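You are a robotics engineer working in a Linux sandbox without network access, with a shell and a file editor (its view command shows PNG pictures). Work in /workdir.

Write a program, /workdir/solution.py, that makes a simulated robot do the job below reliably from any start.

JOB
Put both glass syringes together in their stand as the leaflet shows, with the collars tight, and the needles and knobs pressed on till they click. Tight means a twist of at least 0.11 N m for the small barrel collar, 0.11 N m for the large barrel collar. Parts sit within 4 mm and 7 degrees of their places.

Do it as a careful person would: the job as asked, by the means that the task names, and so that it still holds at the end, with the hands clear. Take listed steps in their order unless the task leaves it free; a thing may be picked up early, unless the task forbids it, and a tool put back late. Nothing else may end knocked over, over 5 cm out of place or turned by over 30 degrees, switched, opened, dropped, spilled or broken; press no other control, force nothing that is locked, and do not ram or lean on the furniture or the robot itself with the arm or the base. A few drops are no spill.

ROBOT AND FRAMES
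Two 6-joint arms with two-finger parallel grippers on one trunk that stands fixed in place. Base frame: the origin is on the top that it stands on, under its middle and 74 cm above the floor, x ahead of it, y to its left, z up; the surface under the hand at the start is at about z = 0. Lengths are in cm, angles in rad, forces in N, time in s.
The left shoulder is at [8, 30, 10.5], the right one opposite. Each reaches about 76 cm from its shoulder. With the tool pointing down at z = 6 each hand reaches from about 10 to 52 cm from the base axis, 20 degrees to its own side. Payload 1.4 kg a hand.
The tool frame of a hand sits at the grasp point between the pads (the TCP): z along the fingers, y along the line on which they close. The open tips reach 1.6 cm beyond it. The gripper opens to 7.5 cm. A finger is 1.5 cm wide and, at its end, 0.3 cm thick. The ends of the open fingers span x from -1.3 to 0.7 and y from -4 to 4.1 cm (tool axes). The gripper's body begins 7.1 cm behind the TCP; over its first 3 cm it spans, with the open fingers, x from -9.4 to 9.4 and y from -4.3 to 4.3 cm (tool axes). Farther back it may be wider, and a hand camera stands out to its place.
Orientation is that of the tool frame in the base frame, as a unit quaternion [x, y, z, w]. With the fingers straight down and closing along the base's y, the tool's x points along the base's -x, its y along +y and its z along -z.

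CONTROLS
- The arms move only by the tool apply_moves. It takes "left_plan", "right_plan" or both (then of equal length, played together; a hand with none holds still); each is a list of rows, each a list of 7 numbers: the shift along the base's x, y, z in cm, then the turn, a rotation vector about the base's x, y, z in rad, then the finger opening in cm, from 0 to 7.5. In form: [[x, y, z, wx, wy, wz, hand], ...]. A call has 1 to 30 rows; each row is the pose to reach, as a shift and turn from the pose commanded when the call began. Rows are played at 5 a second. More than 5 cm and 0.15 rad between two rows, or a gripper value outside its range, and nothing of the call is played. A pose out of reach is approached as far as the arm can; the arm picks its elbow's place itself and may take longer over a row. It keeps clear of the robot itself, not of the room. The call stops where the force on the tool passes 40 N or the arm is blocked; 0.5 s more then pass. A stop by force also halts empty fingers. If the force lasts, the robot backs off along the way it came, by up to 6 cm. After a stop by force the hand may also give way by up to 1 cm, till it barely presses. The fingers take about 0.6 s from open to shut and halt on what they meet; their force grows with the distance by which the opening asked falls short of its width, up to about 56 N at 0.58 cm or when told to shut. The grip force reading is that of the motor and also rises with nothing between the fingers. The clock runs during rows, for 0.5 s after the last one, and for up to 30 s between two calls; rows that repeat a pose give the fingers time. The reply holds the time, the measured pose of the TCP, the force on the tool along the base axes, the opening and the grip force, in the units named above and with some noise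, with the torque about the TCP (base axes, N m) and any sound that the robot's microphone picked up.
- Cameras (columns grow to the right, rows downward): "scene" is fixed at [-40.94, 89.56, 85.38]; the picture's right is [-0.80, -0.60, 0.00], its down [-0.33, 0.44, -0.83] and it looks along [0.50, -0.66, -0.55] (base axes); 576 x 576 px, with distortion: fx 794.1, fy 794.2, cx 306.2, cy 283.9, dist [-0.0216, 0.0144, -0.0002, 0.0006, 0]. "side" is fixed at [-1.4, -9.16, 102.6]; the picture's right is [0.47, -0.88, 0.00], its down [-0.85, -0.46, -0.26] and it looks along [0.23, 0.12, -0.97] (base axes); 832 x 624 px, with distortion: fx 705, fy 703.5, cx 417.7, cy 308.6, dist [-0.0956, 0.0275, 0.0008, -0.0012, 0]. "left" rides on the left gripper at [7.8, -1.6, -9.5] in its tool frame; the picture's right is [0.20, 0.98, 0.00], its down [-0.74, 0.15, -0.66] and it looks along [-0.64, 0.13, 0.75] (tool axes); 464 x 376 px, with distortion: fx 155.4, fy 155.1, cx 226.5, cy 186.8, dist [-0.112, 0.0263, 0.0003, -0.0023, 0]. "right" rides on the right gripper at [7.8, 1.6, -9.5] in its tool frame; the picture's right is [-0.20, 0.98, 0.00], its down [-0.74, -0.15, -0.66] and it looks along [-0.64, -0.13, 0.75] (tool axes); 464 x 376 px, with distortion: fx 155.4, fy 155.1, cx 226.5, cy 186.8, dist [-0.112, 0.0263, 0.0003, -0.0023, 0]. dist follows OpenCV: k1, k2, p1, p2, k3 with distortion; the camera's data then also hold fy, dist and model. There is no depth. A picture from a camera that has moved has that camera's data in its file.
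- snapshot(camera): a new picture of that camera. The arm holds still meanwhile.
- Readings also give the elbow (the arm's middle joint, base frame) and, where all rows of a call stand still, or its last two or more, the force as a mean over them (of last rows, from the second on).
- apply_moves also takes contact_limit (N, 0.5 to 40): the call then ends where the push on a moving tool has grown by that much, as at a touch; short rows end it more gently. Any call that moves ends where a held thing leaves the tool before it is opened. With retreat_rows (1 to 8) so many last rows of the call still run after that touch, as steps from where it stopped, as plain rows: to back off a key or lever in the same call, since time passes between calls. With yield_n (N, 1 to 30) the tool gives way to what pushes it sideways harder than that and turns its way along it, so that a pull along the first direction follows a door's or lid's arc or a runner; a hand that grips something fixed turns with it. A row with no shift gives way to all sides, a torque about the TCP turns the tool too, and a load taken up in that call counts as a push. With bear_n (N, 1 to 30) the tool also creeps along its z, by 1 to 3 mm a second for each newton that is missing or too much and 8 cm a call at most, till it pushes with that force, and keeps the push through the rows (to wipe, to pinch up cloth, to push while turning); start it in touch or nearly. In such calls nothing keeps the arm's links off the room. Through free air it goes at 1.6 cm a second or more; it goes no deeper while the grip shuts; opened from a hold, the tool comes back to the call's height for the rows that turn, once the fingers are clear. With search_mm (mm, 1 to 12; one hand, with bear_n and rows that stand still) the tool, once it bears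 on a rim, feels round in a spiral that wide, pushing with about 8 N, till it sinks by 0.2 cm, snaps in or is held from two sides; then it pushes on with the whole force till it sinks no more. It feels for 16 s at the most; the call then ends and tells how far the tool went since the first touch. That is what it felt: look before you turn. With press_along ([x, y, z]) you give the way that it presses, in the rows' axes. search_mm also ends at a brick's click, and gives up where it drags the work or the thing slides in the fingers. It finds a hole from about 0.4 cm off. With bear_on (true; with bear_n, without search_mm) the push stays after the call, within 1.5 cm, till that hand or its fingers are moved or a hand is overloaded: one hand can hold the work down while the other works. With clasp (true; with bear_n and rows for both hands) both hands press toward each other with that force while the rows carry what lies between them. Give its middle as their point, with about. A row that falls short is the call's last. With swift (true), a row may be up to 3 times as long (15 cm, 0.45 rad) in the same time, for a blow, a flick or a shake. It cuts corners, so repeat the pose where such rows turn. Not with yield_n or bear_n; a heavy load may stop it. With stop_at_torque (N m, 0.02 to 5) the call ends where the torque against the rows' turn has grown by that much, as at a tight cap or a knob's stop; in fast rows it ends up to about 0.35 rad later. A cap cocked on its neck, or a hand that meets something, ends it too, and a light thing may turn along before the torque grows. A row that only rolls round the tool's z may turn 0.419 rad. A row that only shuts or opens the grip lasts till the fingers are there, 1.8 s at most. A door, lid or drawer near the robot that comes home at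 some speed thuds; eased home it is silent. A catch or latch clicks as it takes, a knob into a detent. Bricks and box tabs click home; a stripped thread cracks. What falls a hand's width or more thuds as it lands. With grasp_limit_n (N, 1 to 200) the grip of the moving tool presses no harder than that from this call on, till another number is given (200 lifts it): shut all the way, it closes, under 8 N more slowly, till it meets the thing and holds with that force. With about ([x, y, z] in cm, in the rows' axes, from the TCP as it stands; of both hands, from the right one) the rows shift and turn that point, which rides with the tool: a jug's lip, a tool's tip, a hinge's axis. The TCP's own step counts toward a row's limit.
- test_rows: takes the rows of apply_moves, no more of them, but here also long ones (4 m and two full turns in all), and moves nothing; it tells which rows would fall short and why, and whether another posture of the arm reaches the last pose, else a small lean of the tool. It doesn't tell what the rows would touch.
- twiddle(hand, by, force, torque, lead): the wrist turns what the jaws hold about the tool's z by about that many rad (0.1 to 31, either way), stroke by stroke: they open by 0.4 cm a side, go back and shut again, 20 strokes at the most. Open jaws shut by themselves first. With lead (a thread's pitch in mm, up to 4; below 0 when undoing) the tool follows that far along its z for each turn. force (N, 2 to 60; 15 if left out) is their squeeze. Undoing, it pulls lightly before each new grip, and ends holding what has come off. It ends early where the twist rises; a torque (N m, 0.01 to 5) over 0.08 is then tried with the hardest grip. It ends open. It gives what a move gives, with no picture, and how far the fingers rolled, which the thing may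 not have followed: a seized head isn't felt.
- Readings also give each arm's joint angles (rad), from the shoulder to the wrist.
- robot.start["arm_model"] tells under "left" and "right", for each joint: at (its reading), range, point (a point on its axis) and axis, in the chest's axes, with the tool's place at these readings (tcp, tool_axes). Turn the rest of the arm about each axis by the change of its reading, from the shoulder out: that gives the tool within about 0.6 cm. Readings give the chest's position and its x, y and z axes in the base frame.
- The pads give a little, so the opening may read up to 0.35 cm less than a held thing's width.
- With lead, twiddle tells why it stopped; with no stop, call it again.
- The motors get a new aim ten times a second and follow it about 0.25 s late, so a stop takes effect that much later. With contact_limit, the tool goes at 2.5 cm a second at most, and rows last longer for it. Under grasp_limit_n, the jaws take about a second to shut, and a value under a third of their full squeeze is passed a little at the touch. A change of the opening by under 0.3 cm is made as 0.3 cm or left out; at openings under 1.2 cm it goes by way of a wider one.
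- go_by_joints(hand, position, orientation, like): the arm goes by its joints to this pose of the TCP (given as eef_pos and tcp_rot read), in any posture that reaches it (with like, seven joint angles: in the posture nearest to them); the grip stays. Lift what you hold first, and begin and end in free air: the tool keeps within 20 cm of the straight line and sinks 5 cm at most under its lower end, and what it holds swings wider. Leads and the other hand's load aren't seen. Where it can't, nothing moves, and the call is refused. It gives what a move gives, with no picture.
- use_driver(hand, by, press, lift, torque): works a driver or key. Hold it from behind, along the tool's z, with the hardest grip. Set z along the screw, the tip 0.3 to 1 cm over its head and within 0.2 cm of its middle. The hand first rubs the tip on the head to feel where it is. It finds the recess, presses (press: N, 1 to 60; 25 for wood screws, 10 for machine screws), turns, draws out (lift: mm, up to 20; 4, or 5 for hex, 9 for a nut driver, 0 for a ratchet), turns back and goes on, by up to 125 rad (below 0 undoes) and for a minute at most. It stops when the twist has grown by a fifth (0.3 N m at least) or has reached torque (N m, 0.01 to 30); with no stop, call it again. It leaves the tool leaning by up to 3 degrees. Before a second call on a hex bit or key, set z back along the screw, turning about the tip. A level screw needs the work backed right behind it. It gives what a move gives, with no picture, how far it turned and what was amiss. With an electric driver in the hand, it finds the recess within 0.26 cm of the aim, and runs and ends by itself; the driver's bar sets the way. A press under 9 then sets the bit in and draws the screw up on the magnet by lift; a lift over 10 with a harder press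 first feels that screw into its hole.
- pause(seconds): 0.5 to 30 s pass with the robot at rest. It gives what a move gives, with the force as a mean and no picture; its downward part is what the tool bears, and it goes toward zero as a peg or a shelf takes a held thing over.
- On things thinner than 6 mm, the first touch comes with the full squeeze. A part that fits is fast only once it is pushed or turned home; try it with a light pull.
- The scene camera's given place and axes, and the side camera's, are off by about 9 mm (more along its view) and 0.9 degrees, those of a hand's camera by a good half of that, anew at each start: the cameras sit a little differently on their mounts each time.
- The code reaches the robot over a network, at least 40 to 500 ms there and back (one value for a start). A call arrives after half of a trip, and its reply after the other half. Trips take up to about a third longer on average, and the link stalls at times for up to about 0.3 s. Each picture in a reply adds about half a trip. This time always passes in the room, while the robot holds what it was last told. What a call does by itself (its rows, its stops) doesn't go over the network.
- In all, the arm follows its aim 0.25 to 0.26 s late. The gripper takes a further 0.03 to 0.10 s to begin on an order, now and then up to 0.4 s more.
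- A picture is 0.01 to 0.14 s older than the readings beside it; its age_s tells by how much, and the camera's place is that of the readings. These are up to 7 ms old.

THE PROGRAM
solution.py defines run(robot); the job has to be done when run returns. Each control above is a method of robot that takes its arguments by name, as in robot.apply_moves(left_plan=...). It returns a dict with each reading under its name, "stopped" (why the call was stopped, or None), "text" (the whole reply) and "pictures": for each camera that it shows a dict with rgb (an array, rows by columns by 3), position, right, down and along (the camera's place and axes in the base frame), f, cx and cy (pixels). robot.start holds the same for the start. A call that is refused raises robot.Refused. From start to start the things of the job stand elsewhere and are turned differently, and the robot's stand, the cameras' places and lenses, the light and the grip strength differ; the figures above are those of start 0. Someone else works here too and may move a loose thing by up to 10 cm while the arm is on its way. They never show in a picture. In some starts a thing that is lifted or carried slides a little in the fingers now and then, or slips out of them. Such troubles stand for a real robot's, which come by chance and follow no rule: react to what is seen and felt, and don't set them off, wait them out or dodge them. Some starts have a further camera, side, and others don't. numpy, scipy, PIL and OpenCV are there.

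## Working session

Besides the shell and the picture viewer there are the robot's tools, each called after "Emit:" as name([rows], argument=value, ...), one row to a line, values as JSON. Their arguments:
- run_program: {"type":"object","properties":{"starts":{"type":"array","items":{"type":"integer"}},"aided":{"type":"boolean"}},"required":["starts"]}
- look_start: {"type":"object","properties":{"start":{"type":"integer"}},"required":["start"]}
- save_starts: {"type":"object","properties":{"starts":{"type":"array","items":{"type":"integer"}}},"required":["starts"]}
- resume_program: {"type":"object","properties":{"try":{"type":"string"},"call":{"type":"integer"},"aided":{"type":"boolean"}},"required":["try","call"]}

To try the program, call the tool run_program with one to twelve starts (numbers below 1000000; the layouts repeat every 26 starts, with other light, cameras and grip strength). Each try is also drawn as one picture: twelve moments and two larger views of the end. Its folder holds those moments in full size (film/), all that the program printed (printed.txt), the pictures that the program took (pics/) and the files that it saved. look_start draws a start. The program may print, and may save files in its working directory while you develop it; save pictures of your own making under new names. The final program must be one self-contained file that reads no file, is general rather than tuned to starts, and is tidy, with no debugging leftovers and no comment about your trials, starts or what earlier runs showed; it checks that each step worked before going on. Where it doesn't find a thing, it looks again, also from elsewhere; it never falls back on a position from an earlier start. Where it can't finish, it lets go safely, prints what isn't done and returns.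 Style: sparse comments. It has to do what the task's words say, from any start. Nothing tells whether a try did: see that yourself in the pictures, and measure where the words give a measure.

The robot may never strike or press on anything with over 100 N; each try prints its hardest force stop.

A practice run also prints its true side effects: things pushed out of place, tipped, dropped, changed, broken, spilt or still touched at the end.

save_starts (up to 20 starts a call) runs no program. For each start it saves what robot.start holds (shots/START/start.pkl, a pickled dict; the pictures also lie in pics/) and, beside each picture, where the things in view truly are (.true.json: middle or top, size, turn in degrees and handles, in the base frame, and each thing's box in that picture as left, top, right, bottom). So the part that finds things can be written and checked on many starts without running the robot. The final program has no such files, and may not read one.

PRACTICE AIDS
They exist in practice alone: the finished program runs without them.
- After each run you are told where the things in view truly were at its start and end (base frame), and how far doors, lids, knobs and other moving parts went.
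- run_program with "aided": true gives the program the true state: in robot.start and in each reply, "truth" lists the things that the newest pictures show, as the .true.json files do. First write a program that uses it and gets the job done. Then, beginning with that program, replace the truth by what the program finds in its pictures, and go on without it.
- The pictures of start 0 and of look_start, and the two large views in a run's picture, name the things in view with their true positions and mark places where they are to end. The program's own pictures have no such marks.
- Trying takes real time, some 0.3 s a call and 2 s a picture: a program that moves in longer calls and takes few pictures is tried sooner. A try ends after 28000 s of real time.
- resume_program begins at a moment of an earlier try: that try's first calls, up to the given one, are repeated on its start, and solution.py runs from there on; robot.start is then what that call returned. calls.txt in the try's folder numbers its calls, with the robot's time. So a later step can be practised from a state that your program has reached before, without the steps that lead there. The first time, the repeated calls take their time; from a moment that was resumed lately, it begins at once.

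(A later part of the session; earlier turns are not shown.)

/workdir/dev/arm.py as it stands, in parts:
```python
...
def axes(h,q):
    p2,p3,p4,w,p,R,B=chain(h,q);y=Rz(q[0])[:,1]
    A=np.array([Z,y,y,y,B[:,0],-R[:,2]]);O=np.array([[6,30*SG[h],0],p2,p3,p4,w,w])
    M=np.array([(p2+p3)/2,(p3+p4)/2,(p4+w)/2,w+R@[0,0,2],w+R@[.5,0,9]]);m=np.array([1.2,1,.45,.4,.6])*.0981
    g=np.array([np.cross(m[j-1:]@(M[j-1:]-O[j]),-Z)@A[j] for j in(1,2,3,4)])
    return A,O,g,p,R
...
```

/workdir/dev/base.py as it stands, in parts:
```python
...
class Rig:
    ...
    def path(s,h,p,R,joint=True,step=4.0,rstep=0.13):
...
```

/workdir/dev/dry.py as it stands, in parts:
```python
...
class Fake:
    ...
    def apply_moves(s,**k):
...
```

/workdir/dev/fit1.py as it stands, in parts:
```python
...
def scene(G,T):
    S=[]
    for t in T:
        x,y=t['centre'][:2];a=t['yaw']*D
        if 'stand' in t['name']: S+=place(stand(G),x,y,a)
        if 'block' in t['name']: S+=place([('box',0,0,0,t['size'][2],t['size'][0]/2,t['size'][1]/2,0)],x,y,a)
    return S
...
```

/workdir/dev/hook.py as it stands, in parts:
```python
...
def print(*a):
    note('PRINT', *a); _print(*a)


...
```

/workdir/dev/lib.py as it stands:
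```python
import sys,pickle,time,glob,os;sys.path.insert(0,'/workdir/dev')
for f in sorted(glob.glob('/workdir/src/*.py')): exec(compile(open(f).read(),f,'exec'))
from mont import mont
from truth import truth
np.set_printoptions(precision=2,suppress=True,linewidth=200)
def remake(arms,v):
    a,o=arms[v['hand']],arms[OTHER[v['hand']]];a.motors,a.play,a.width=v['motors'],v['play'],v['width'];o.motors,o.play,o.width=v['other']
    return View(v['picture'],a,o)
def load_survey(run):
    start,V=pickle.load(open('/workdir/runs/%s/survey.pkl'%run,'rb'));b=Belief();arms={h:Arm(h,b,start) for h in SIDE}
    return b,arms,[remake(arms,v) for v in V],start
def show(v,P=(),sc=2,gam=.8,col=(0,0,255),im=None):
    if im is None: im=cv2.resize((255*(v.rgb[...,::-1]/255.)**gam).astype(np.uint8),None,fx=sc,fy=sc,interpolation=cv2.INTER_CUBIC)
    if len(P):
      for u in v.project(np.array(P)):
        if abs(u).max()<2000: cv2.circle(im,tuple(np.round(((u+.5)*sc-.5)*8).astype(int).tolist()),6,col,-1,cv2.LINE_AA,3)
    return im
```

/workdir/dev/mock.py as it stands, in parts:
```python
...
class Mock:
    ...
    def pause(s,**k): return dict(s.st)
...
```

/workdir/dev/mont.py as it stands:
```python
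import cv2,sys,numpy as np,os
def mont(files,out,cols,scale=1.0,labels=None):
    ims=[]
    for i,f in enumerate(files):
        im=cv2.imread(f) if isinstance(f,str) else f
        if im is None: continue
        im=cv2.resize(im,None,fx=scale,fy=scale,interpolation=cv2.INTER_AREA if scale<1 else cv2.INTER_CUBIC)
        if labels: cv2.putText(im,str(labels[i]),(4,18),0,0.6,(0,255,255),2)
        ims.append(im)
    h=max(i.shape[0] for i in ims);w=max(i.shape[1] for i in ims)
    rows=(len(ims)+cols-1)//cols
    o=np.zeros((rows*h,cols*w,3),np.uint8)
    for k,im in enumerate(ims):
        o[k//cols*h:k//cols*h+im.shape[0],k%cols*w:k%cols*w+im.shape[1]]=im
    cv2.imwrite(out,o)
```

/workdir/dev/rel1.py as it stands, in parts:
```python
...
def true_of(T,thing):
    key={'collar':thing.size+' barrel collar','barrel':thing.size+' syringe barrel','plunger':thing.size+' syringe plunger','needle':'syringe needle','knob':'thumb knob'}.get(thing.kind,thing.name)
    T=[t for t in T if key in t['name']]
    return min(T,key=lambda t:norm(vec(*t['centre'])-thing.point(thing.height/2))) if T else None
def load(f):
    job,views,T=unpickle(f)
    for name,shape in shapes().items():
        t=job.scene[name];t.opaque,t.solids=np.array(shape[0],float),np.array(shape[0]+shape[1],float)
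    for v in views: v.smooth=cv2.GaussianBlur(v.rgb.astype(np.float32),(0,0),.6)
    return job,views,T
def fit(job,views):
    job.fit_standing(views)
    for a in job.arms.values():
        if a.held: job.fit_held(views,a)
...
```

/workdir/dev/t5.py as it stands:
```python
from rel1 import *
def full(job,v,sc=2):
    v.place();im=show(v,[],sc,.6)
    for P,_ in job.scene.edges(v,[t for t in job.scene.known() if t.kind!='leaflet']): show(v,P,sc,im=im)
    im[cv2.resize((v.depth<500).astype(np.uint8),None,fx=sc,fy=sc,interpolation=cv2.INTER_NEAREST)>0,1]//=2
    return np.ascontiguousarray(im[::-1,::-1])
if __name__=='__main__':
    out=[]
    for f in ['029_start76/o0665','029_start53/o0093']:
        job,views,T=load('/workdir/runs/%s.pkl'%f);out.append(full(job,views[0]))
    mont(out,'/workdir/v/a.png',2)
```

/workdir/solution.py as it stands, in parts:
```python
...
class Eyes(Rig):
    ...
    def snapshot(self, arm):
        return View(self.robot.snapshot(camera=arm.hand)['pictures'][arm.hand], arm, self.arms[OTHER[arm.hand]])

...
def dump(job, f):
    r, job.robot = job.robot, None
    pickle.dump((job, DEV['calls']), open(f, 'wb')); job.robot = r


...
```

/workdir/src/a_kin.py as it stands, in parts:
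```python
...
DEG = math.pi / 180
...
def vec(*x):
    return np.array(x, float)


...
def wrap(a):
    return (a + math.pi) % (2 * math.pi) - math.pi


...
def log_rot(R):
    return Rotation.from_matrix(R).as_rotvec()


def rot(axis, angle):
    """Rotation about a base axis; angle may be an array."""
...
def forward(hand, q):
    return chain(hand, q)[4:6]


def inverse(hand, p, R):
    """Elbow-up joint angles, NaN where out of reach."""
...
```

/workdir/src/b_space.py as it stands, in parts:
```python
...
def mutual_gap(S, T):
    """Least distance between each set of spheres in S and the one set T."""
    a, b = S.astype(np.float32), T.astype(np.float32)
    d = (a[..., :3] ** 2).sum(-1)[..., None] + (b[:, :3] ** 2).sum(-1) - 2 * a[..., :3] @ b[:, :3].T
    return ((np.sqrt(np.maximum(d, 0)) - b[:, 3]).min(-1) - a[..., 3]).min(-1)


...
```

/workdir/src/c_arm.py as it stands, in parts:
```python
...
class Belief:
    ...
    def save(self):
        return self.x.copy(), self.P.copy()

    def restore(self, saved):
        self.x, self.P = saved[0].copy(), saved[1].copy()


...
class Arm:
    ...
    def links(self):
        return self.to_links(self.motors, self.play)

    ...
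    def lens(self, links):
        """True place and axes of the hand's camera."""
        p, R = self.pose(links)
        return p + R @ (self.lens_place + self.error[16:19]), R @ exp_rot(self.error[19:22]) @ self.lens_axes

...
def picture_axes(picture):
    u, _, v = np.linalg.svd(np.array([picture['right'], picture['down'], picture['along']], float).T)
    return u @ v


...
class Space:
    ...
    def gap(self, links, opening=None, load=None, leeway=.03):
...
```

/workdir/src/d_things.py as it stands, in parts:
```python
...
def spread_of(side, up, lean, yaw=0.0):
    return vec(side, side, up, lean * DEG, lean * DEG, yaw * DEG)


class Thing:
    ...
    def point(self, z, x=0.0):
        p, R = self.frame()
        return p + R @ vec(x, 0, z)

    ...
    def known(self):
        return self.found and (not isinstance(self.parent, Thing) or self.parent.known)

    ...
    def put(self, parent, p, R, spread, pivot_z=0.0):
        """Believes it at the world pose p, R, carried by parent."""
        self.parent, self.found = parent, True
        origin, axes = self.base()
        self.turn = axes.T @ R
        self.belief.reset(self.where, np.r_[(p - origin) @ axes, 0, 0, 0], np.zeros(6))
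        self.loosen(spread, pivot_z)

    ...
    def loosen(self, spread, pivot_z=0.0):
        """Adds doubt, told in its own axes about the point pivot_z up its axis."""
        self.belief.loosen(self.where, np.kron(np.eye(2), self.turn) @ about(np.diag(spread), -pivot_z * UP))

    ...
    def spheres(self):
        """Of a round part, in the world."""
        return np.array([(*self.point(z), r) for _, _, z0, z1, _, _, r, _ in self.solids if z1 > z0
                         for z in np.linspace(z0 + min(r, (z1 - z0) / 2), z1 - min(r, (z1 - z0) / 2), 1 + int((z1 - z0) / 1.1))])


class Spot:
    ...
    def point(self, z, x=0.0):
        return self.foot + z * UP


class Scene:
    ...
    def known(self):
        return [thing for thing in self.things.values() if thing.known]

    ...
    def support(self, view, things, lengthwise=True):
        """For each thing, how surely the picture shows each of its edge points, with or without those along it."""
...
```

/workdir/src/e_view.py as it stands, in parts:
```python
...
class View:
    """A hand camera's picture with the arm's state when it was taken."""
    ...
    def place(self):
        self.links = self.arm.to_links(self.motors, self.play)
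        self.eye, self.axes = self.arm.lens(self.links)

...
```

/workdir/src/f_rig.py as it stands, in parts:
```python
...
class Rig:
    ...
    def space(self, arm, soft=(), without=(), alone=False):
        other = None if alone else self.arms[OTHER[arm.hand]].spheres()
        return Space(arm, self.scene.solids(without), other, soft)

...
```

```bash
cd /workdir/dev && cat > t6.py <<'E'
from rel1 import *
from t5 import full
out=[]
for n in (93,110,112):
    job,views,T=load('/workdir/runs/029_start53/o%04d.pkl'%n);v=views[0];a=v.arm
    if n==112:
        j0=load('/workdir/runs/029_start53/o0110.pkl')[0];job.belief.restore(j0.belief.save())
    saved=job.belief.save();things=[job.scene[k] for k in ('stand','barrel block','large barrel')];best=[]
    v.place();e0,A0=v.eye,v.axes
    for k in range(30):
        job.belief.restore(saved);job.belief.loosen(a.jitter,np.full(6,1.5*DEG));job.belief.x[a.jitter]+=np.random.randn(6)*1.5*DEG*(k>0)
        for _ in range(2):
            P=job.belief.P.copy();job.scene.fit(v,things);job.belief.P=P
        best.append((np.concatenate(job.scene.support(v,things)).mean(),job.belief.save()))
    s,st=max(best,key=lambda b:b[0]);job.belief.restore(st);v.place()
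    print(n,s,job.belief.x[a.jitter]/DEG,'eye',v.eye-e0,'turn',log_rot(v.axes@A0.T)/DEG);out.append(full(job,v,1.3) if 0 else full(job,v))
mont(out[:2],'/workdir/v/a.png',2)
E
OMP_NUM_THREADS=1 python3 t6.py; cat ../runs/029_start53/calls.txt | sed -n 88,113p | tr '\n' ';'
```

```text
93 0.7495795759555742 [-1.67  2.56 -3.7   0.74  1.04  0.47] eye [ 1.36 -0.56 -0.44] turn [ 0.73  0.2  -0.74]
110 0.7643157330830002 [-1.62  2.48 -3.58  1.05  1.62  0.94] eye [ 1.24 -0.59 -0.39] turn [0.74 0.59 0.  ]
112 0.766051843400189 [-0.81  1.41 -2.03  0.62  0.47  0.44] eye [ 0.71 -0.27 -0.22] turn [ 0.14  0.15 -0.21]
88 159.6 s apply_moves;89 159.8 s snapshot;90 161.3 s apply_moves;91 166.1 s apply_moves;92 168.4 s apply_moves;93 168.7 s snapshot;94 169.9 s apply_moves;95 173.7 s apply_moves;96 173.9 s snapshot;97 174.9 s apply_moves;98 179.6 s apply_moves;99 179.8 s snapshot;100 185.0 s apply_moves;101 186.1 s apply_moves;102 189.1 s apply_moves;103 189.3 s snapshot;104 190.3 s apply_moves;105 194.1 s apply_moves;106 194.3 s snapshot;107 197.8 s apply_moves;108 202.1 s apply_moves;109 206.6 s apply_moves;110 206.9 s snapshot;111 208.5 s apply_moves;112 208.7 s snapshot;113 210.2 s apply_moves;
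```

```bash
cd /workdir/dev && cat > t6.py <<'E'
from rel1 import *
for n in (48,50,63,89,93,110,112,126):
    job,views,T=load('/workdir/runs/029_start53/o%04d.pkl'%n);v=views[0];a=v.arm;o=job.arms['left']
    print(n,'mutual %.1f'%mutual_gap(a.spheres(),o.spheres()),'gap %.1f'%job.space(a,alone=True).gap(a.links[None])[0],'force',a.force,'push',a.push[:3],'play',a.play,v.play,a.motors,'jit',job.belief.x[a.jitter]/DEG, v.eye,a.lens(a.links)[0])
E
OMP_NUM_THREADS=1 python3 t6.py; ls ../runs/029_start53/pics | sed -n 14,40p | tr '\n' ' '; cat ../runs/029_start53/pics/*093*.json
```

```text
48 mutual 24.0 gap 2.4 force [-0.3  0.1  0.2] push [ 0.12  0.32 -0.17] play 1.0 1.0 [0.86 0.79 0.84 0.96 0.03 0.06] jit [0. 0. 0. 0. 0. 0.] [33.02  4.68 14.53] [33.    4.58 14.49]
50 mutual 24.1 gap 1.6 force [-1.1  0.1  0.7] push [-0.    0.21 -0.22] play 1.0 1.0 [0.86 0.81 0.85 0.91 0.03 0.06] jit [-0.01  0.02  0.02  0.02  0.   -0.01] [33.46  5.21 13.34] [33.44  5.08 13.27]
63 mutual 43.1 gap 1.8 force [0.  0.1 0. ] push [-0.13 -0.03  0.24] play -1.0 -1.0 [0.47 0.2  1.42 0.95 0.02 0.06] jit [-0.  0.  0.  0.  0. -0.] [ 32.28 -14.4   22.31] [ 32.25 -14.47  22.29]
89 mutual 4.4 gap 2.5 force [ 0.9 -0.7 -0.4] push [ 0.08 -0.06 -0.07] play -1.0 -1.0 [0.47 0.18 1.43 0.96 0.02 0.06] jit [ 0. -0.  0.  0.  0.  0.] [ 31.8  -14.69  22.65] [ 31.7  -14.71  22.6 ]
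93 mutual 33.5 gap 2.3 force [-0.5 -1.  -0.2] push [-0.06  0.1  -0.15] play 1.0 1.0 [ 0.69  0.93  0.49  1.27 -0.02 -0.01] jit [ 0.  0.  0. -0.  0.  0.] [37.55 -0.81 16.82] [37.55 -0.9  16.8 ]
110 mutual 33.6 gap 2.4 force [-0.6 -1.6 -0.4] push [-0.14  0.46 -0.22] play 1.0 1.0 [ 0.68  0.86  0.61  1.2  -0.03 -0.01] jit [-0.  0.  0.  0. -0.  0.] [37.55 -1.21 16.94] [37.53 -1.32 16.88]
112 mutual 32.4 gap 1.2 force [1.3 1.6 0.8] push [-0.18  0.24  0.23] play 1.0 1.0 [ 0.71  0.85  0.7   1.14 -0.03 -0.03] jit [-0.01  0.09  0.05 -0.01 -0.01  0.  ] [36.65 -0.2  15.39] [36.61 -0.25 15.36]
126 mutual 40.8 gap 2.1 force [ 0.5  1.  -0.1] push [-0.16 -0.21 -0.05] play -1.0 -1.0 [ 0.58 -0.07  1.6   1.14 -0.04 -0.02] jit [ 0.  0.  0.  0.  0. -0.] [ 22.14 -16.28  25.07] [ 22.1  -16.36  25.02]
014_left.png 017_left.json 017_left.png 021_left.json 021_left.png 027_left.json 027_left.png 031_left.json 031_left.png 033_right.json 033_right.png 037_right.json 037_right.png 041_right.json 041_right.png 045_right.json 045_right.png 049_right.json 049_right.png 052_right.json 052_right.png 056_right.json 056_right.png 062_right.json 062_right.png 064_right.json 064_right.png cat: '../runs/029_start53/pics/*093*.json': No such file or directory
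```

```bash
cd /workdir/dev && cat > t6.py <<'E'
from rel1 import *
from scipy.optimize import least_squares
for n in (48,50,63,89,93,110,112):
    job,views,T=load('/workdir/runs/029_start53/o%04d.pkl'%n);v=views[-1];a=v.arm
    things=[job.scene[k] for k in ('stand','barrel block')]
    for t in things:
        k=true_of(T,t)
        if k: t.put(None,vec(*k['centre'][:2],0),rot(2,k['yaw']*DEG+math.pi*(abs(wrap(k['yaw']*DEG-t.yaw))>1.5)),spread_of(.03,0,0,.3))
    v.place();e0,A0=v.eye,v.axes;saved=job.belief.save();best=[]
    p,R=forward(a.hand,v.motors);read=p+R@a.lens_place
    for k in range(30):
        job.belief.restore(saved);job.belief.loosen(a.jitter,np.full(6,1.5*DEG));job.belief.x[a.jitter]+=np.random.randn(6)*1.5*DEG*(k>0)
        for _ in range(2):
            P=job.belief.P.copy();job.scene.fit(v,things);job.belief.P=P
        best.append((np.concatenate(job.scene.support(v,things)).mean(),job.belief.save()))
    s,st=max(best,key=lambda b:b[0]);job.belief.restore(st);v.place()
    print(n,'%.2f'%s,'read',read,'model-read',e0-read,'true-read',v.eye-read,'turn model',log_rot(A0@(R@a.lens_axes).T)/DEG,'true',log_rot(v.axes@(R@a.lens_axes).T)/DEG,[ (t.point(0),true_of(T,t) and true_of(T,t)['centre']) for t in things])
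E
OMP_NUM_THREADS=1 python3 t6.py
```

```text
48 0.82 read [33.23  3.08 15.04] model-read [-0.21  1.6  -0.51] true-read [-0.68  1.32 -0.46] turn model [ 2.61 -1.42 -0.97] true [ 2.24 -1.23 -1.49] [(array([ 37.1, -11.5,   0. ]), [37.1, -11.5, 5.9]), (array([43.7,  8.5,  0. ]), [43.7, 8.5, 1.7])]
50 0.80 read [33.67  3.65 13.87] model-read [-0.21  1.56 -0.53] true-read [-0.67  1.27 -0.48] turn model [ 2.56 -1.34 -0.97] true [ 2.33 -1.33 -1.48] [(array([ 37.1, -11.5,   0. ]), [37.1, -11.5, 5.9]), (array([43.7,  8.5,  0. ]), [43.7, 8.5, 1.7])]
63 0.76 read [ 31.91 -15.6   22.46] model-read [ 0.37  1.2  -0.15] true-read [-0.2   0.93 -0.14] turn model [ 2.4  -2.52 -0.7 ] true [ 2.34 -2.45 -1.1 ] [(array([ 37.11, -11.51,   0.  ]), [37.1, -11.5, 5.9]), (array([43.69,  8.42,  0.  ]), [43.7, 8.4, 1.7])]
89 0.78 read [ 31.44 -15.88  22.79] model-read [ 0.36  1.19 -0.14] true-read [-0.18  0.93 -0.17] turn model [ 2.38 -2.53 -0.69] true [ 2.35 -2.53 -1.06] [(array([ 37.11, -11.51,   0.  ]), [37.1, -11.5, 5.9]), (array([43.69,  8.41,  0.  ]), [43.7, 8.4, 1.7])]
93 0.81 read [37.42 -2.17 17.44] model-read [ 0.13  1.36 -0.62] true-read [ 1.27  0.52 -1.02] turn model [ 2.53 -2.   -1.12] true [ 3.08 -1.16 -2.21] [(array([ 37.1 , -11.52,   0.  ]), [37.1, -11.5, 5.9]), (array([43.69,  8.42,  0.  ]), [43.7, 8.4, 1.7])]
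110 0.80 read [37.35 -2.57 17.49] model-read [ 0.2   1.36 -0.55] true-read [ 0.94  0.53 -0.93] turn model [ 2.55 -1.98 -1.13] true [ 3.23 -1.03 -1.73] [(array([ 37.11, -11.51,   0.  ]), [37.1, -11.5, 5.9]), (array([43.69,  8.42,  0.  ]), [43.7, 8.4, 1.7])]
112 0.78 read [36.48 -1.55 16.12] model-read [ 0.17  1.35 -0.73] true-read [ 0.29  0.91 -0.79] turn model [ 2.43 -1.8  -1.15] true [ 2.51 -1.59 -1.99] [(array([ 37.11, -11.52,   0.  ]), [37.1, -11.5, 5.9]), (array([43.69,  8.42,  0.  ]), [43.7, 8.4, 1.7])]
```

View /workdir/v/a.png

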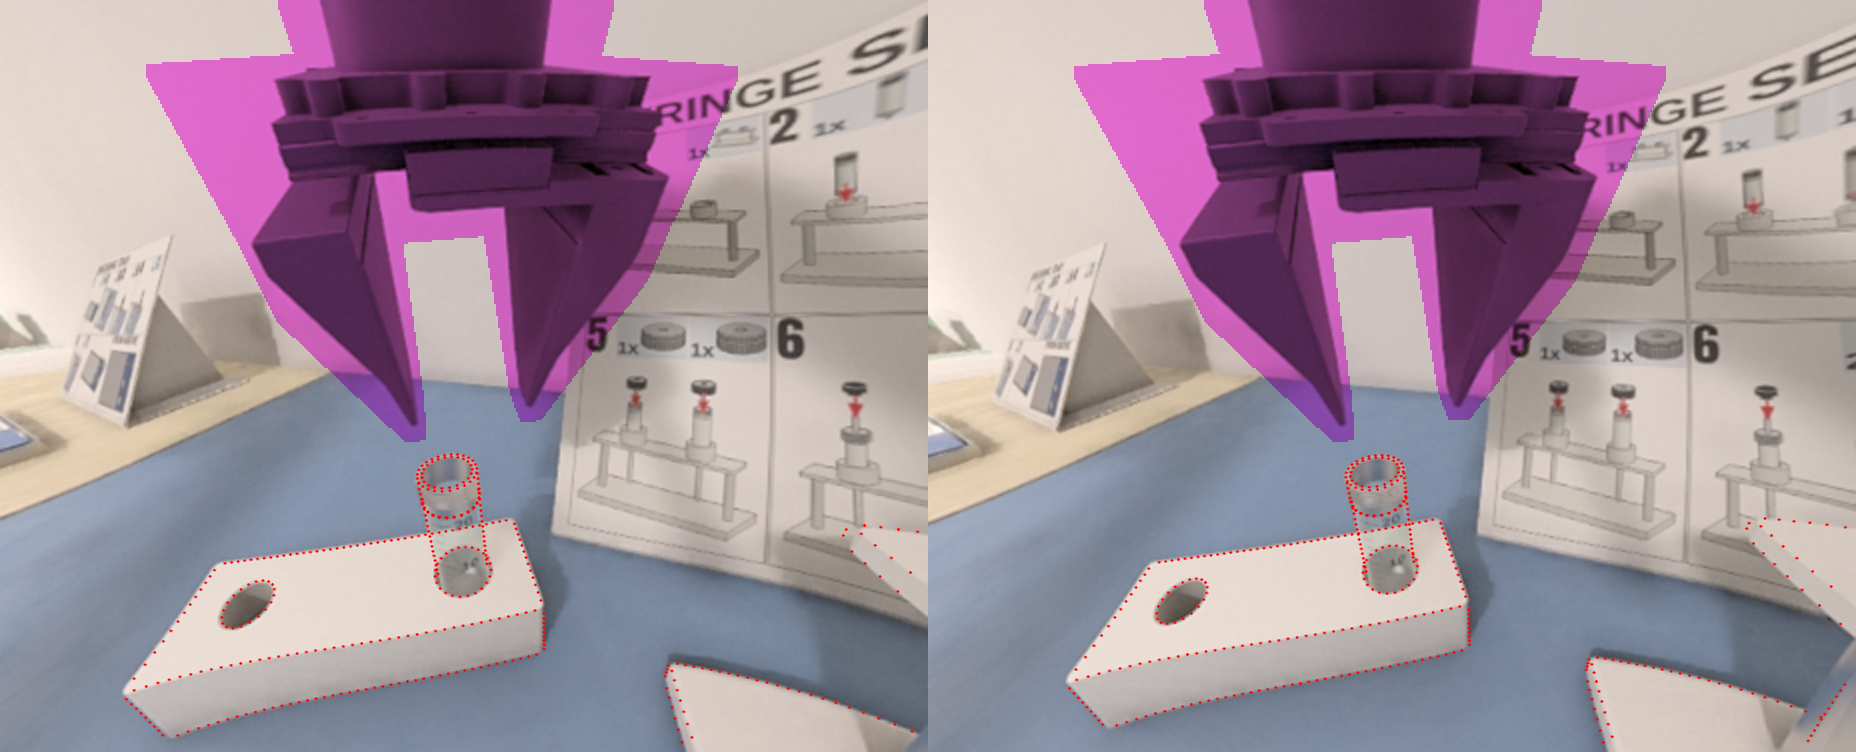

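```bash
cd /workdir/dev && cat > t7.py <<'E'
from rel1 import *
for n in (48,89,93,110,112,126):
    job,views,T=load('/workdir/runs/029_start53/o%04d.pkl'%n)
    print(n,[(t['name'][:14],t['centre'],t.get('yaw')) for t in T if 'barrel' in t['name'] and 'collar' not in t['name'] or 'stand' in t['name']])
E
python3 t7.py; head -c 3000 ../runs/029_start53/printed.txt; ls ../runs/029_start53 | grep -v "^o\|^ck"
```

```text
48 [('syringe stand', [37.1, -11.5, 5.9], -168.0), ('small syringe ', [40.9, 12.6, 4.1], -56.0), ('large syringe ', [46.5, 4.3, 4.7], -56.0), ('barrel block', [43.7, 8.5, 1.7], -56.0)]
89 [('syringe stand', [37.1, -11.5, 5.9], -168.0), ('small syringe ', [42.0, -10.4, 12.3], -79.0), ('large syringe ', [46.5, 4.3, 4.7], -56.0), ('barrel block', [43.7, 8.4, 1.7], -56.0)]
93 [('syringe stand', [37.1, -11.5, 5.9], -168.0), ('small syringe ', [42.0, -10.4, 12.3], -79.0), ('large syringe ', [46.5, 4.3, 4.7], -56.0), ('barrel block', [43.7, 8.4, 1.7], -56.0)]
110 [('syringe stand', [37.1, -11.5, 5.9], -168.0), ('small syringe ', [42.0, -10.4, 12.3], -79.0), ('large syringe ', [46.5, 4.3, 4.7], -56.0), ('barrel block', [43.7, 8.4, 1.7], -56.0)]
112 [('syringe stand', [37.1, -11.5, 5.9], -168.0), ('small syringe ', [42.0, -10.4, 12.3], -79.0), ('large syringe ', [46.5, 4.3, 4.7], -56.0), ('barrel block', [43.7, 8.4, 1.7], -56.0)]
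126 [('syringe stand', [37.1, -11.5, 5.9], -168.0), ('small syringe ', [42.0, -10.4, 12.3], -79.0), ('large syringe ', [32.0, -12.0, 18.1], -66.0), ('barrel block', [43.4, 8.8, 1.7], -56.0)]
seat barrel (large): the large barrel is not where it was
done 15 ['fit knob (large)'] calls 807 real 1811
calls.txt
film
film.png
log.txt
pics
printed.txt
solution.py
```

```bash
cd /workdir && cat > dev/x_sing.py <<'E'
import pickle, numpy as np
def run(robot):
    out=[]
    def snap(tag):
        r=robot.snapshot(camera='right');out.append((tag,r));print(tag,{k:r[k] for k in r if k.startswith('right') or k=='t'},r['pictures']['right']['position'],r['pictures']['right'].get('age_s'))
    r=robot.pause(seconds=1);print(r['text']);snap('a');robot.snapshot(camera='scene')
    for i in range(5):
        r=robot.apply_moves(right_plan=[[-.4,-.3,0,0,0,0,4.4],[-.8,-.6,0,0,0,0,4.4],[-.8,-.6,0,0,0,0,4.4]]);print(r['right_eef_pos'],r['right_joint angles'],r['right_ft_force']);snap('in')
    pickle.dump([(t,r['pictures']['right'],r.get('truth')) for t,r in out],open('sing.pkl','wb'))
E
cp dev/x_sing.py solution.py
```

```text
(no output)
```

Emit:
resume_program(try="029_start53", call=93, aided=true)

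```text
start 53: the program ran to its end; ended at 179 s after 13 calls; force stops 0; side effects: none; picture: runs/030_start53/film.png
truly, at the start (base frame, cm): syringe stand middle [37.1, -11.5, 5.9], turned -168.0 degrees; small syringe barrel middle [40.9, 12.6, 4.1], turned -56.0 degrees; small syringe plunger middle [39.9, -36.4, 5.2], turned -97.0 degrees; large syringe barrel middle [46.5, 4.3, 4.7], turned -56.0 degrees; large syringe plunger middle [38.7, -46.4, 5.8], turned -97.0 degrees; capped syringe needle middle [15.4, 8.1, 3.8], turned -94.0 degrees; small barrel collar middle [25.6, -28.4, 0.7], turned -78.0 degrees; thumb knob middle [32.0, -43.4, 0.8], turned 147.0 degrees; capped syringe needle middle [14.9, 2.1, 3.8], turned -94.0 degrees; large barrel collar middle [39.3, -25.9, 0.7], turned -64.0 degrees; thumb knob middle [20.3, -45.6, 0.8], turned -109.0 degrees; plunger block middle [39.3, -41.4, 0.8], turned -97.0 degrees; barrel block middle [43.7, 8.5, 1.7], turned -56.0 degrees; leaflet middle [62.7, -19.1, 13.3], turned -88.0 degrees; needle block middle [15.1, 5.1, 2.2], turned -94.0 degrees
truly, at the end (base frame, cm): syringe stand middle [37.1, -11.5, 5.9], turned -168.0 degrees; small syringe barrel middle [42.0, -10.4, 12.3], turned -79.0 degrees; small syringe plunger middle [39.9, -36.4, 5.2], turned -97.0 degrees; large syringe barrel middle [46.5, 4.3, 4.7], turned -56.0 degrees; large syringe plunger middle [38.7, -46.4, 5.8], turned -97.0 degrees; capped syringe needle middle [15.4, 8.1, 3.8], turned -94.0 degrees; small barrel collar middle [25.6, -28.4, 0.7], turned -78.0 degrees; thumb knob middle [32.0, -43.4, 0.8], turned 147.0 degrees; capped syringe needle middle [14.9, 2.1, 3.8], turned -94.0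 degrees; large barrel collar middle [39.3, -25.9, 0.7], turned -64.0 degrees; thumb knob middle [20.3, -45.6, 0.8], turned -109.0 degrees; barrel block middle [43.7, 8.4, 1.7], turned -56.0 degrees; leaflet middle [62.7, -19.1, 13.3], turned -88.0 degrees; needle block middle [15.1, 5.1, 2.2], turned -94.0 degrees; plunger block middle [39.3, -41.4, 0.8], turned -97.0 degrees
t: 170.4
left_eef_pos: [25.89, 43.45, 24.86]
left_tcp_rot: [-0.258, 0.886, 0.122, 0.365]
left_ft_force: [0.4, -0.2, 0.7]
left_mean force: [0.37, -0.1, 0.76]
left_wrist_torque: [0.02, -0.04, -0.02]
left_opening: 7.46
left_grasp_force: 0.1
left_joint angles: [-0.576, -0.564, 0.0, 1.876, 1.04, 1.593, -0.019]
left_elbow: [-4.11, 23.39, 32.8]
right_eef_pos: [47.29, 3.37, 12.28]
right_tcp_rot: [-0.321, 0.92, 0.065, 0.215]
right_ft_force: [0.2, 0.3, 0.8]
right_mean force: [0.21, -0.15, 0.21]
right_wrist_torque: [-0.03, 0.0, -0.01]
right_opening: 4.4
right_grasp_force: 0.1
right_joint angles: [0.688, 0.934, 0.0, 0.489, 1.269, 1.595, 0.009]
right_elbow: [23.9, -15.29, 26.21]
chest position: [-0.02, 0.0, 10.51]
chest axes: [[1.0, 0.0, 0.0], [0.0, 1.0, 0.0], [0.0, 0.0, 1.0]]
a {} [37.4  -2.15 17.45] 0.024
[46.54, 2.93, 11.84] [0.688, 0.845, 0.0, 0.668, 1.183, 1.59, 0.005] [2.1, 0.9, 1.6]
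in {} [36.74 -2.63 17.11] 0.045
[45.81, 2.26, 11.91] [0.688, 0.771, 0.0, 0.798, 1.127, 1.59, 0.005] [2.3, 1.0, 0.0]
in {} [36.03 -3.27 17.16] 0.023
[45.03, 1.58, 11.95] [0.686, 0.703, 0.0, 0.913, 1.08, 1.59, 0.005] [1.9, 1.3, 1.0]
in {} [35.23 -3.96 17.21] 0.029
[44.17, 1.0, 11.87] [0.688, 0.646, 0.0, 1.011, 1.04, 1.592, 0.007] [5.5, 4.5, 2.3]
in {} [34.35 -4.49 17.13] 0.024
[43.33, 0.46, 11.84] [0.691, 0.595, 0.0, 1.094, 1.009, 1.592, 0.009] [1.7, 0.7, 0.6]
in {} [33.55 -5.08 17.13] 0.029
```

```bash
cd /workdir/dev && ls ../runs/030_start53 ../runs/030_start53/pics; cat > t6.py <<'E'
from rel1 import *
job,views,T=load('/workdir/runs/029_start53/o0093.pkl');a=views[0].arm
things=[job.scene[k] for k in ('stand','barrel block')]
for t in things:
    k=true_of(T,t);t.put(None,vec(*k['centre'][:2],0),rot(2,k['yaw']*DEG+math.pi*(abs(wrap(k['yaw']*DEG-t.yaw))>1.5)),spread_of(.03,0,0,.3))
saved=job.belief.save()
for tag,pic,_ in pickle.load(open('/workdir/runs/030_start53/sing.pkl','rb')):
    job.belief.restore(saved)
    R=picture_axes(pic)@a.lens_axes.T;a.motors=inverse('right',pic['position']-R@a.lens_place,R)
    v=View(pic,a,job.arms['left']);e0,A0=v.eye,v.axes;best=[]
    p,R=forward(a.hand,v.motors);read=p+R@a.lens_place
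    for k in range(20):
        job.belief.restore(saved);job.belief.loosen(a.jitter,np.full(6,1.5*DEG));job.belief.x[a.jitter]+=np.random.randn(6)*1.5*DEG*(k>0)
        for _ in range(2):
            P=job.belief.P.copy();job.scene.fit(v,things);job.belief.P=P
        best.append((np.concatenate(job.scene.support(v,things)).mean(),job.belief.save()))
    s,st=max(best,key=lambda b:b[0]);job.belief.restore(st);v.place()
    print(tag,'%.2f'%s,'read',read,'model-read',e0-read,'true-read',v.eye-read,'turn model',log_rot(A0@(R@a.lens_axes).T)/DEG,'true',log_rot(v.axes@(R@a.lens_axes).T)/DEG)
E
OMP_NUM_THREADS=1 python3 t6.py
```

```text
../runs/030_start53:
calls.txt
film
film.png
pics
printed.txt
sing.pkl
solution.py

../runs/030_start53/pics:
115_right.json
115_right.png
117_right.json
117_right.png
118_scene.json
118_scene.png
120_right.json
120_right.png
122_right.json
122_right.png
124_right.json
124_right.png
126_right.json
126_right.png
128_right.json
128_right.png
a 0.81 read [37.4  -2.15 17.45] model-read [ 0.13  1.37 -0.62] true-read [ 1.29  0.5  -1.03] turn model [ 2.53 -2.   -1.12] true [ 3.06 -1.11 -2.22]
in 0.77 read [36.74 -2.63 17.11] model-read [ 0.12  1.36 -0.63] true-read [ 0.66  0.72 -0.81] turn model [ 2.52 -2.   -1.13] true [ 2.73 -1.03 -1.69]
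in 0.75 read [36.03 -3.27 17.16] model-read [ 0.12  1.35 -0.61] true-read [-0.1   0.99 -0.71] turn model [ 2.53 -2.01 -1.13] true [ 2.53 -1.75 -1.77]
in 0.75 read [35.23 -3.96 17.21] model-read [ 0.12  1.34 -0.6 ] true-read [-0.41  0.94 -0.72] turn model [ 2.53 -2.02 -1.13] true [ 2.83 -2.17 -1.46]
in 0.74 read [34.35 -4.49 17.13] model-read [ 0.12  1.34 -0.59] true-read [-0.41  1.   -0.7 ] turn model [ 2.54 -2.02 -1.13] true [ 2.73 -2.12 -1.46]
in 0.72 read [33.55 -5.08 17.13] model-read [ 0.12  1.33 -0.58] true-read [-0.36  1.   -0.68] turn model [ 2.56 -2.03 -1.13] true [ 2.76 -2.03 -1.4 ]
```

```bash
cd /workdir && python3 -c "
import cv2,sys,numpy as np
sys.path.insert(0,'dev')
from mont import mont
d='runs/030_start53/pics/'
s=cv2.imread(d+'118_scene.png');s=cv2.resize(s[100:400,100:470],(928,752),interpolation=cv2.INTER_CUBIC)
mont([s]+[cv2.resize(cv2.imread(d+'%d_right.png'%n)[::-1,::-1],None,fx=2,fy=2) for n in (117,120,124)],'v/a.png',2)"
```

```text
(no output)
```

View /workdir/v/a.png

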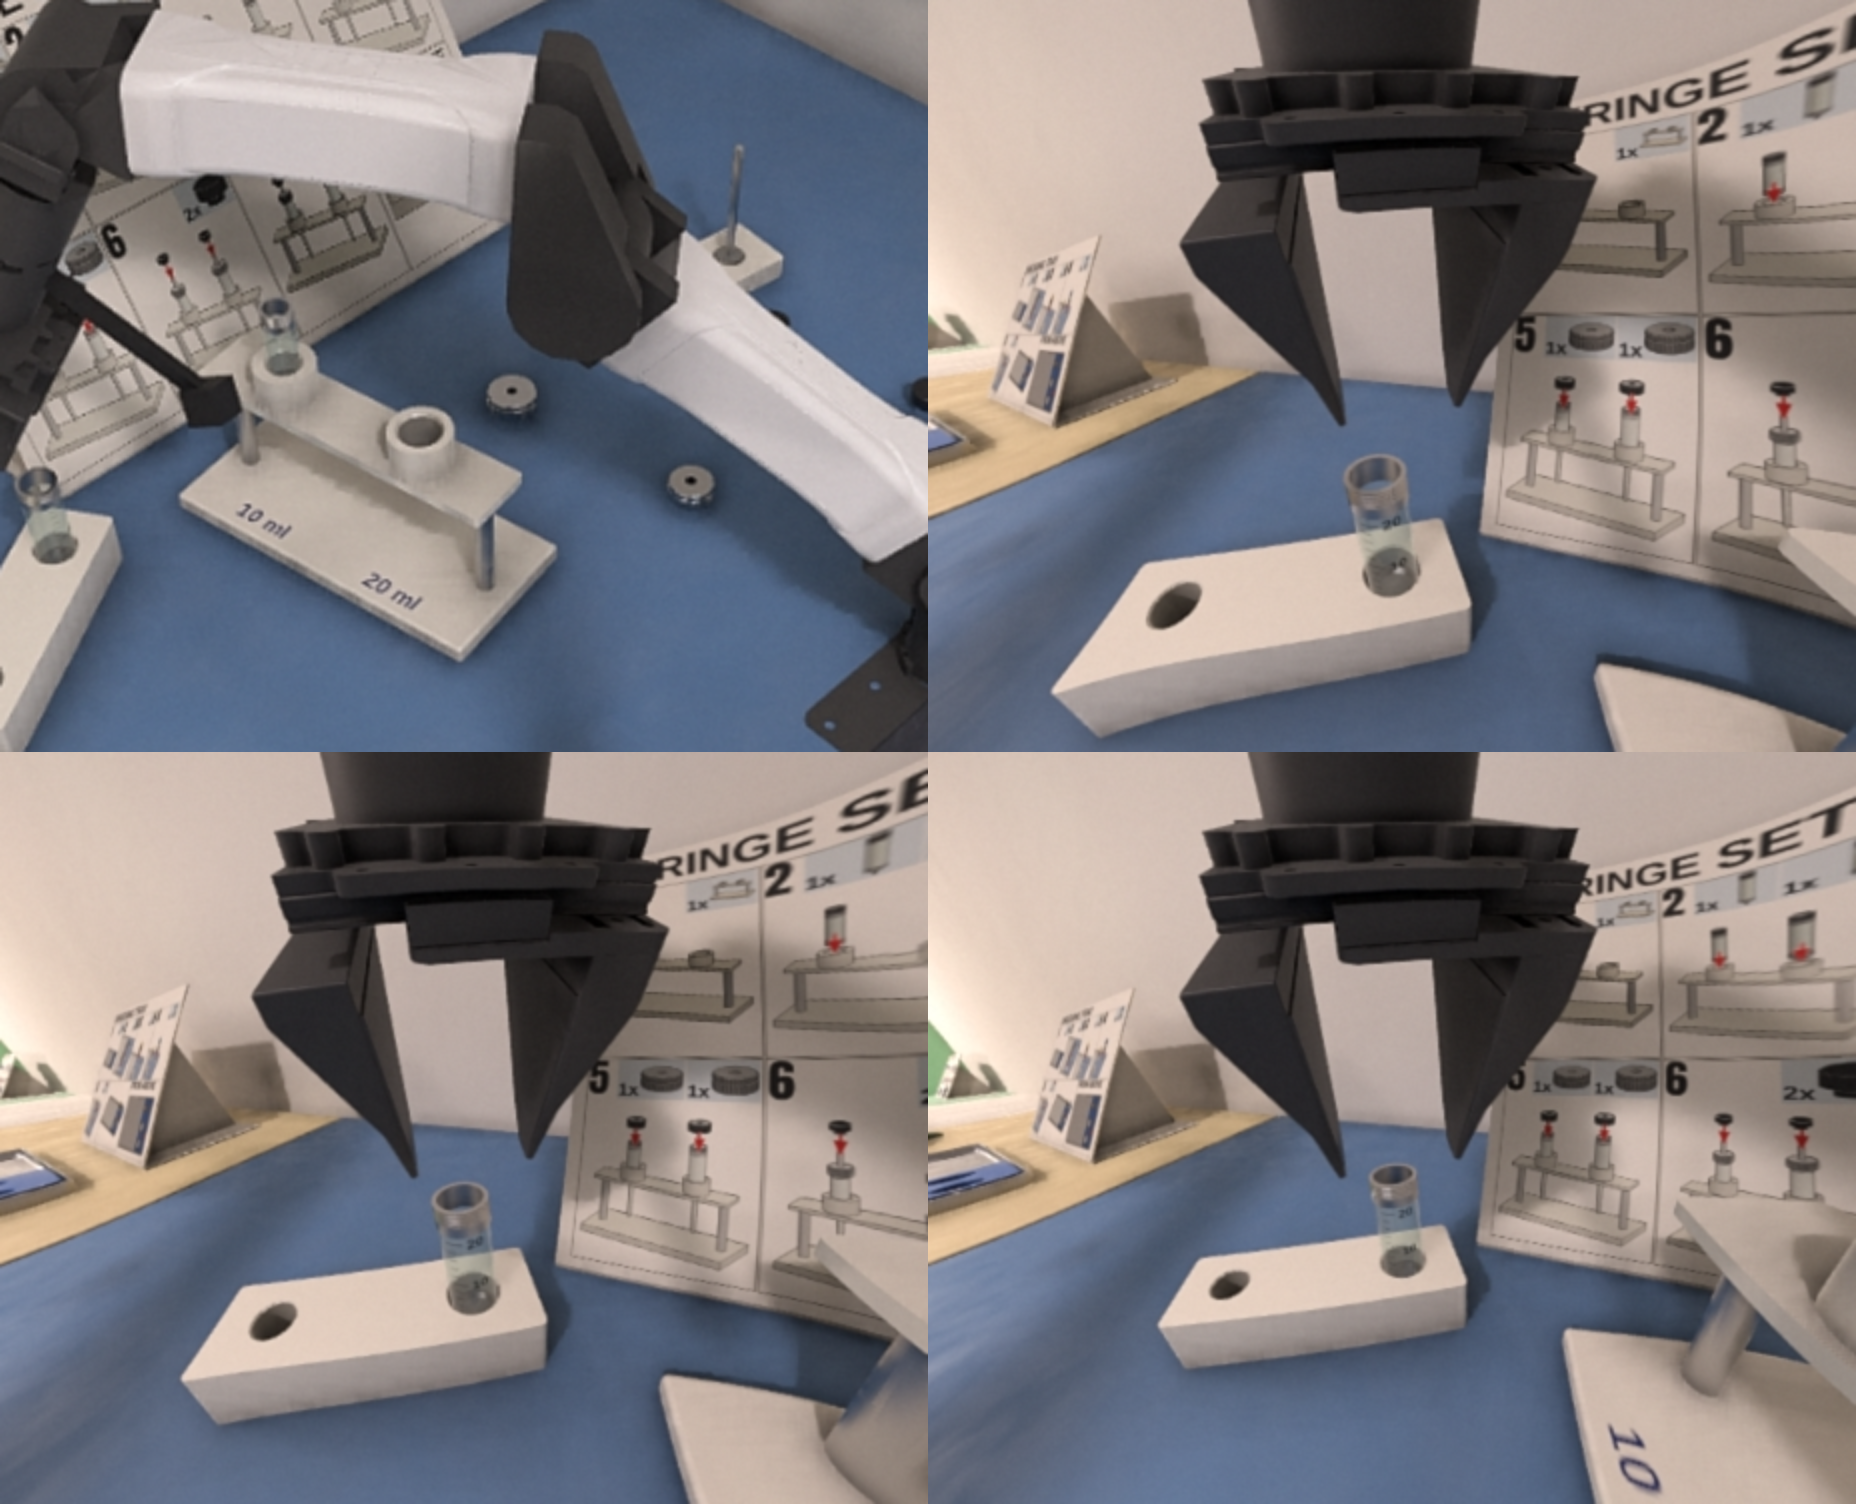

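```bash
cd /workdir/dev && cat > t6.py <<'E'
from rel1 import *
for f in sorted(glob.glob('/workdir/runs/029_*/o*.pkl')):
    job,views,T=load(f)
    for v in views:
        a=v.arm
        if v.motors[2]>.85: continue
        things=[t for t in job.scene.known() if t.parent is None and t.kind!='leaflet'];v.place();e0=v.eye;saved=job.belief.save();best=[]
        for k in range(5):
            job.belief.restore(saved);job.belief.loosen(a.jitter,np.full(6,1.5*DEG));job.belief.x[a.jitter]+=np.random.randn(6)*1.*DEG*(k>0)
            for _ in range(2):
                P=job.belief.P.copy();job.scene.fit(v,things);job.belief.P=P
            best.append((np.concatenate(job.scene.support(v,things)).mean(),job.belief.save()))
        s,st=max(best,key=lambda b:b[0]);job.belief.restore(st);v.place()
        print(f[-16:-4],a.hand[0],v.motors,'tcp',forward(a.hand,v.motors)[0],'%.2f'%s,v.eye-e0,flush=True)
E
OMP_NUM_THREADS=1 timeout 550 python3 t6.py | sort -k5 | awk 'NR%2==0' | cut -c1-150 | head -70
```

```text
tart52/o0327 r [ 1.3   0.4   0.81  1.33 -0.02  0.03] tcp [17.68 11.41 26.54] 0.72 [-0.21  0.   -0.01]
tart52/o0330 r [ 1.31  0.41  0.81  1.34 -0.02  0.03] tcp [17.67 11.43 26.57] 0.75 [-0.05  0.02 -0.04]
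tart69/o0203 r [ 0.85  0.44  0.76  1.37  0.01 -0.03] tcp [34.27  2.52 26.42] 0.76 [-0.15  0.05 -0.06]
tart62/o0434 l [-0.83  0.93  0.51  1.01  0.02  0.06] tcp [ 45.69 -13.15  13.93] 0.81 [-0.12 -0.16 -0.14]
tart73/o0709 r [ 1.05  0.55  0.71  1.27  0.01 -0.06] tcp [29.16 11.46 23.96] 0.67 [ 0.07 -0.01 -0.03]
tart76/o0435 r [ 0.72  0.56  0.78  1.12 -0.06 -0.03] tcp [44.25  2.69 23.07] 0.77 [0.03 0.02 0.03]
tart76/o0803 r [ 0.72  0.57  0.76  1.13 -0.06 -0.03] tcp [44.26  2.53 22.94] 0.73 [-0.   -0.01 -0.06]
tart61/o0849 l [-0.76  1.13  0.6   0.63 -0.31 -0.34] tcp [ 50.48 -17.23   3.95] 0.76 [ 0.06 -0.19 -0.02]
tart71/o0502 r [ 1.11  0.65  0.85  1.06 -0.03 -0.07] tcp [29.23 15.98 16.98] 0.70 [-0.04  0.01  0.07]
tart76/o0320 l [-0.87  0.86  0.67  0.85 -0.02 -0.07] tcp [ 44.15 -15.81  14.38] 0.78 [ 0.28  0.09 -0.12]
tart76/o0322 l [-0.88  0.86  0.76  0.78 -0.02 -0.07] tcp [ 43.86 -16.27  12.27] 0.74 [ 0.21  0.08 -0.1 ]
tart53/o0048 r [0.86 0.8  0.82 0.97 0.03 0.06] tcp [41.65 11.4  11.1 ] 0.82 [-0.06  0.06  0.04]
tart53/o0112 r [ 0.71  0.86  0.68  1.15 -0.03 -0.03] tcp [46.32  4.1  10.95] 0.77 [-0.28  0.16  0.03]
tart53/o0093 r [ 0.69  0.95  0.45  1.29 -0.03 -0.01] tcp [47.3   3.4  12.25] 0.80 [ 1.35 -0.57 -0.46]
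tart69/o0390 r [0.59 0.39 0.71 1.38 0.08 0.07] tcp [40.67 -5.47 29.56] 0.78 [0.2  0.11 0.04]
tart76/o0051 r [0.69 0.71 0.72 1.03 0.08 0.14] tcp [47.38  5.34 18.61] 0.73 [-0.03 -0.   -0.02]
tart69/o0292 r [0.6  0.44 0.72 1.42 0.06 0.07] tcp [40.52 -5.47 27.15] 0.77 [-0.01  0.   -0.01]
tart76/o0201 r [0.67 0.55 0.73 1.13 0.15 0.19] tcp [44.34  2.82 24.96] 0.77 [-0.03 -0.    0.02]
tart69/o0488 r [0.6  0.44 0.79 1.4  0.06 0.07] tcp [40.41 -5.57 25.04] 0.76 [-0.03  0.02  0.02]
tart53/o0203 r [0.45 0.42 0.8  1.46 0.15 0.31] tcp [ 42.19 -11.31  25.32] 0.80 [-0.01  0.01 -0.06]
tart53/o0050 r [0.86 0.82 0.83 0.93 0.02 0.06] tcp [42.1  12.02 10.06] 0.80 [-0.02  0.07  0.05]
```

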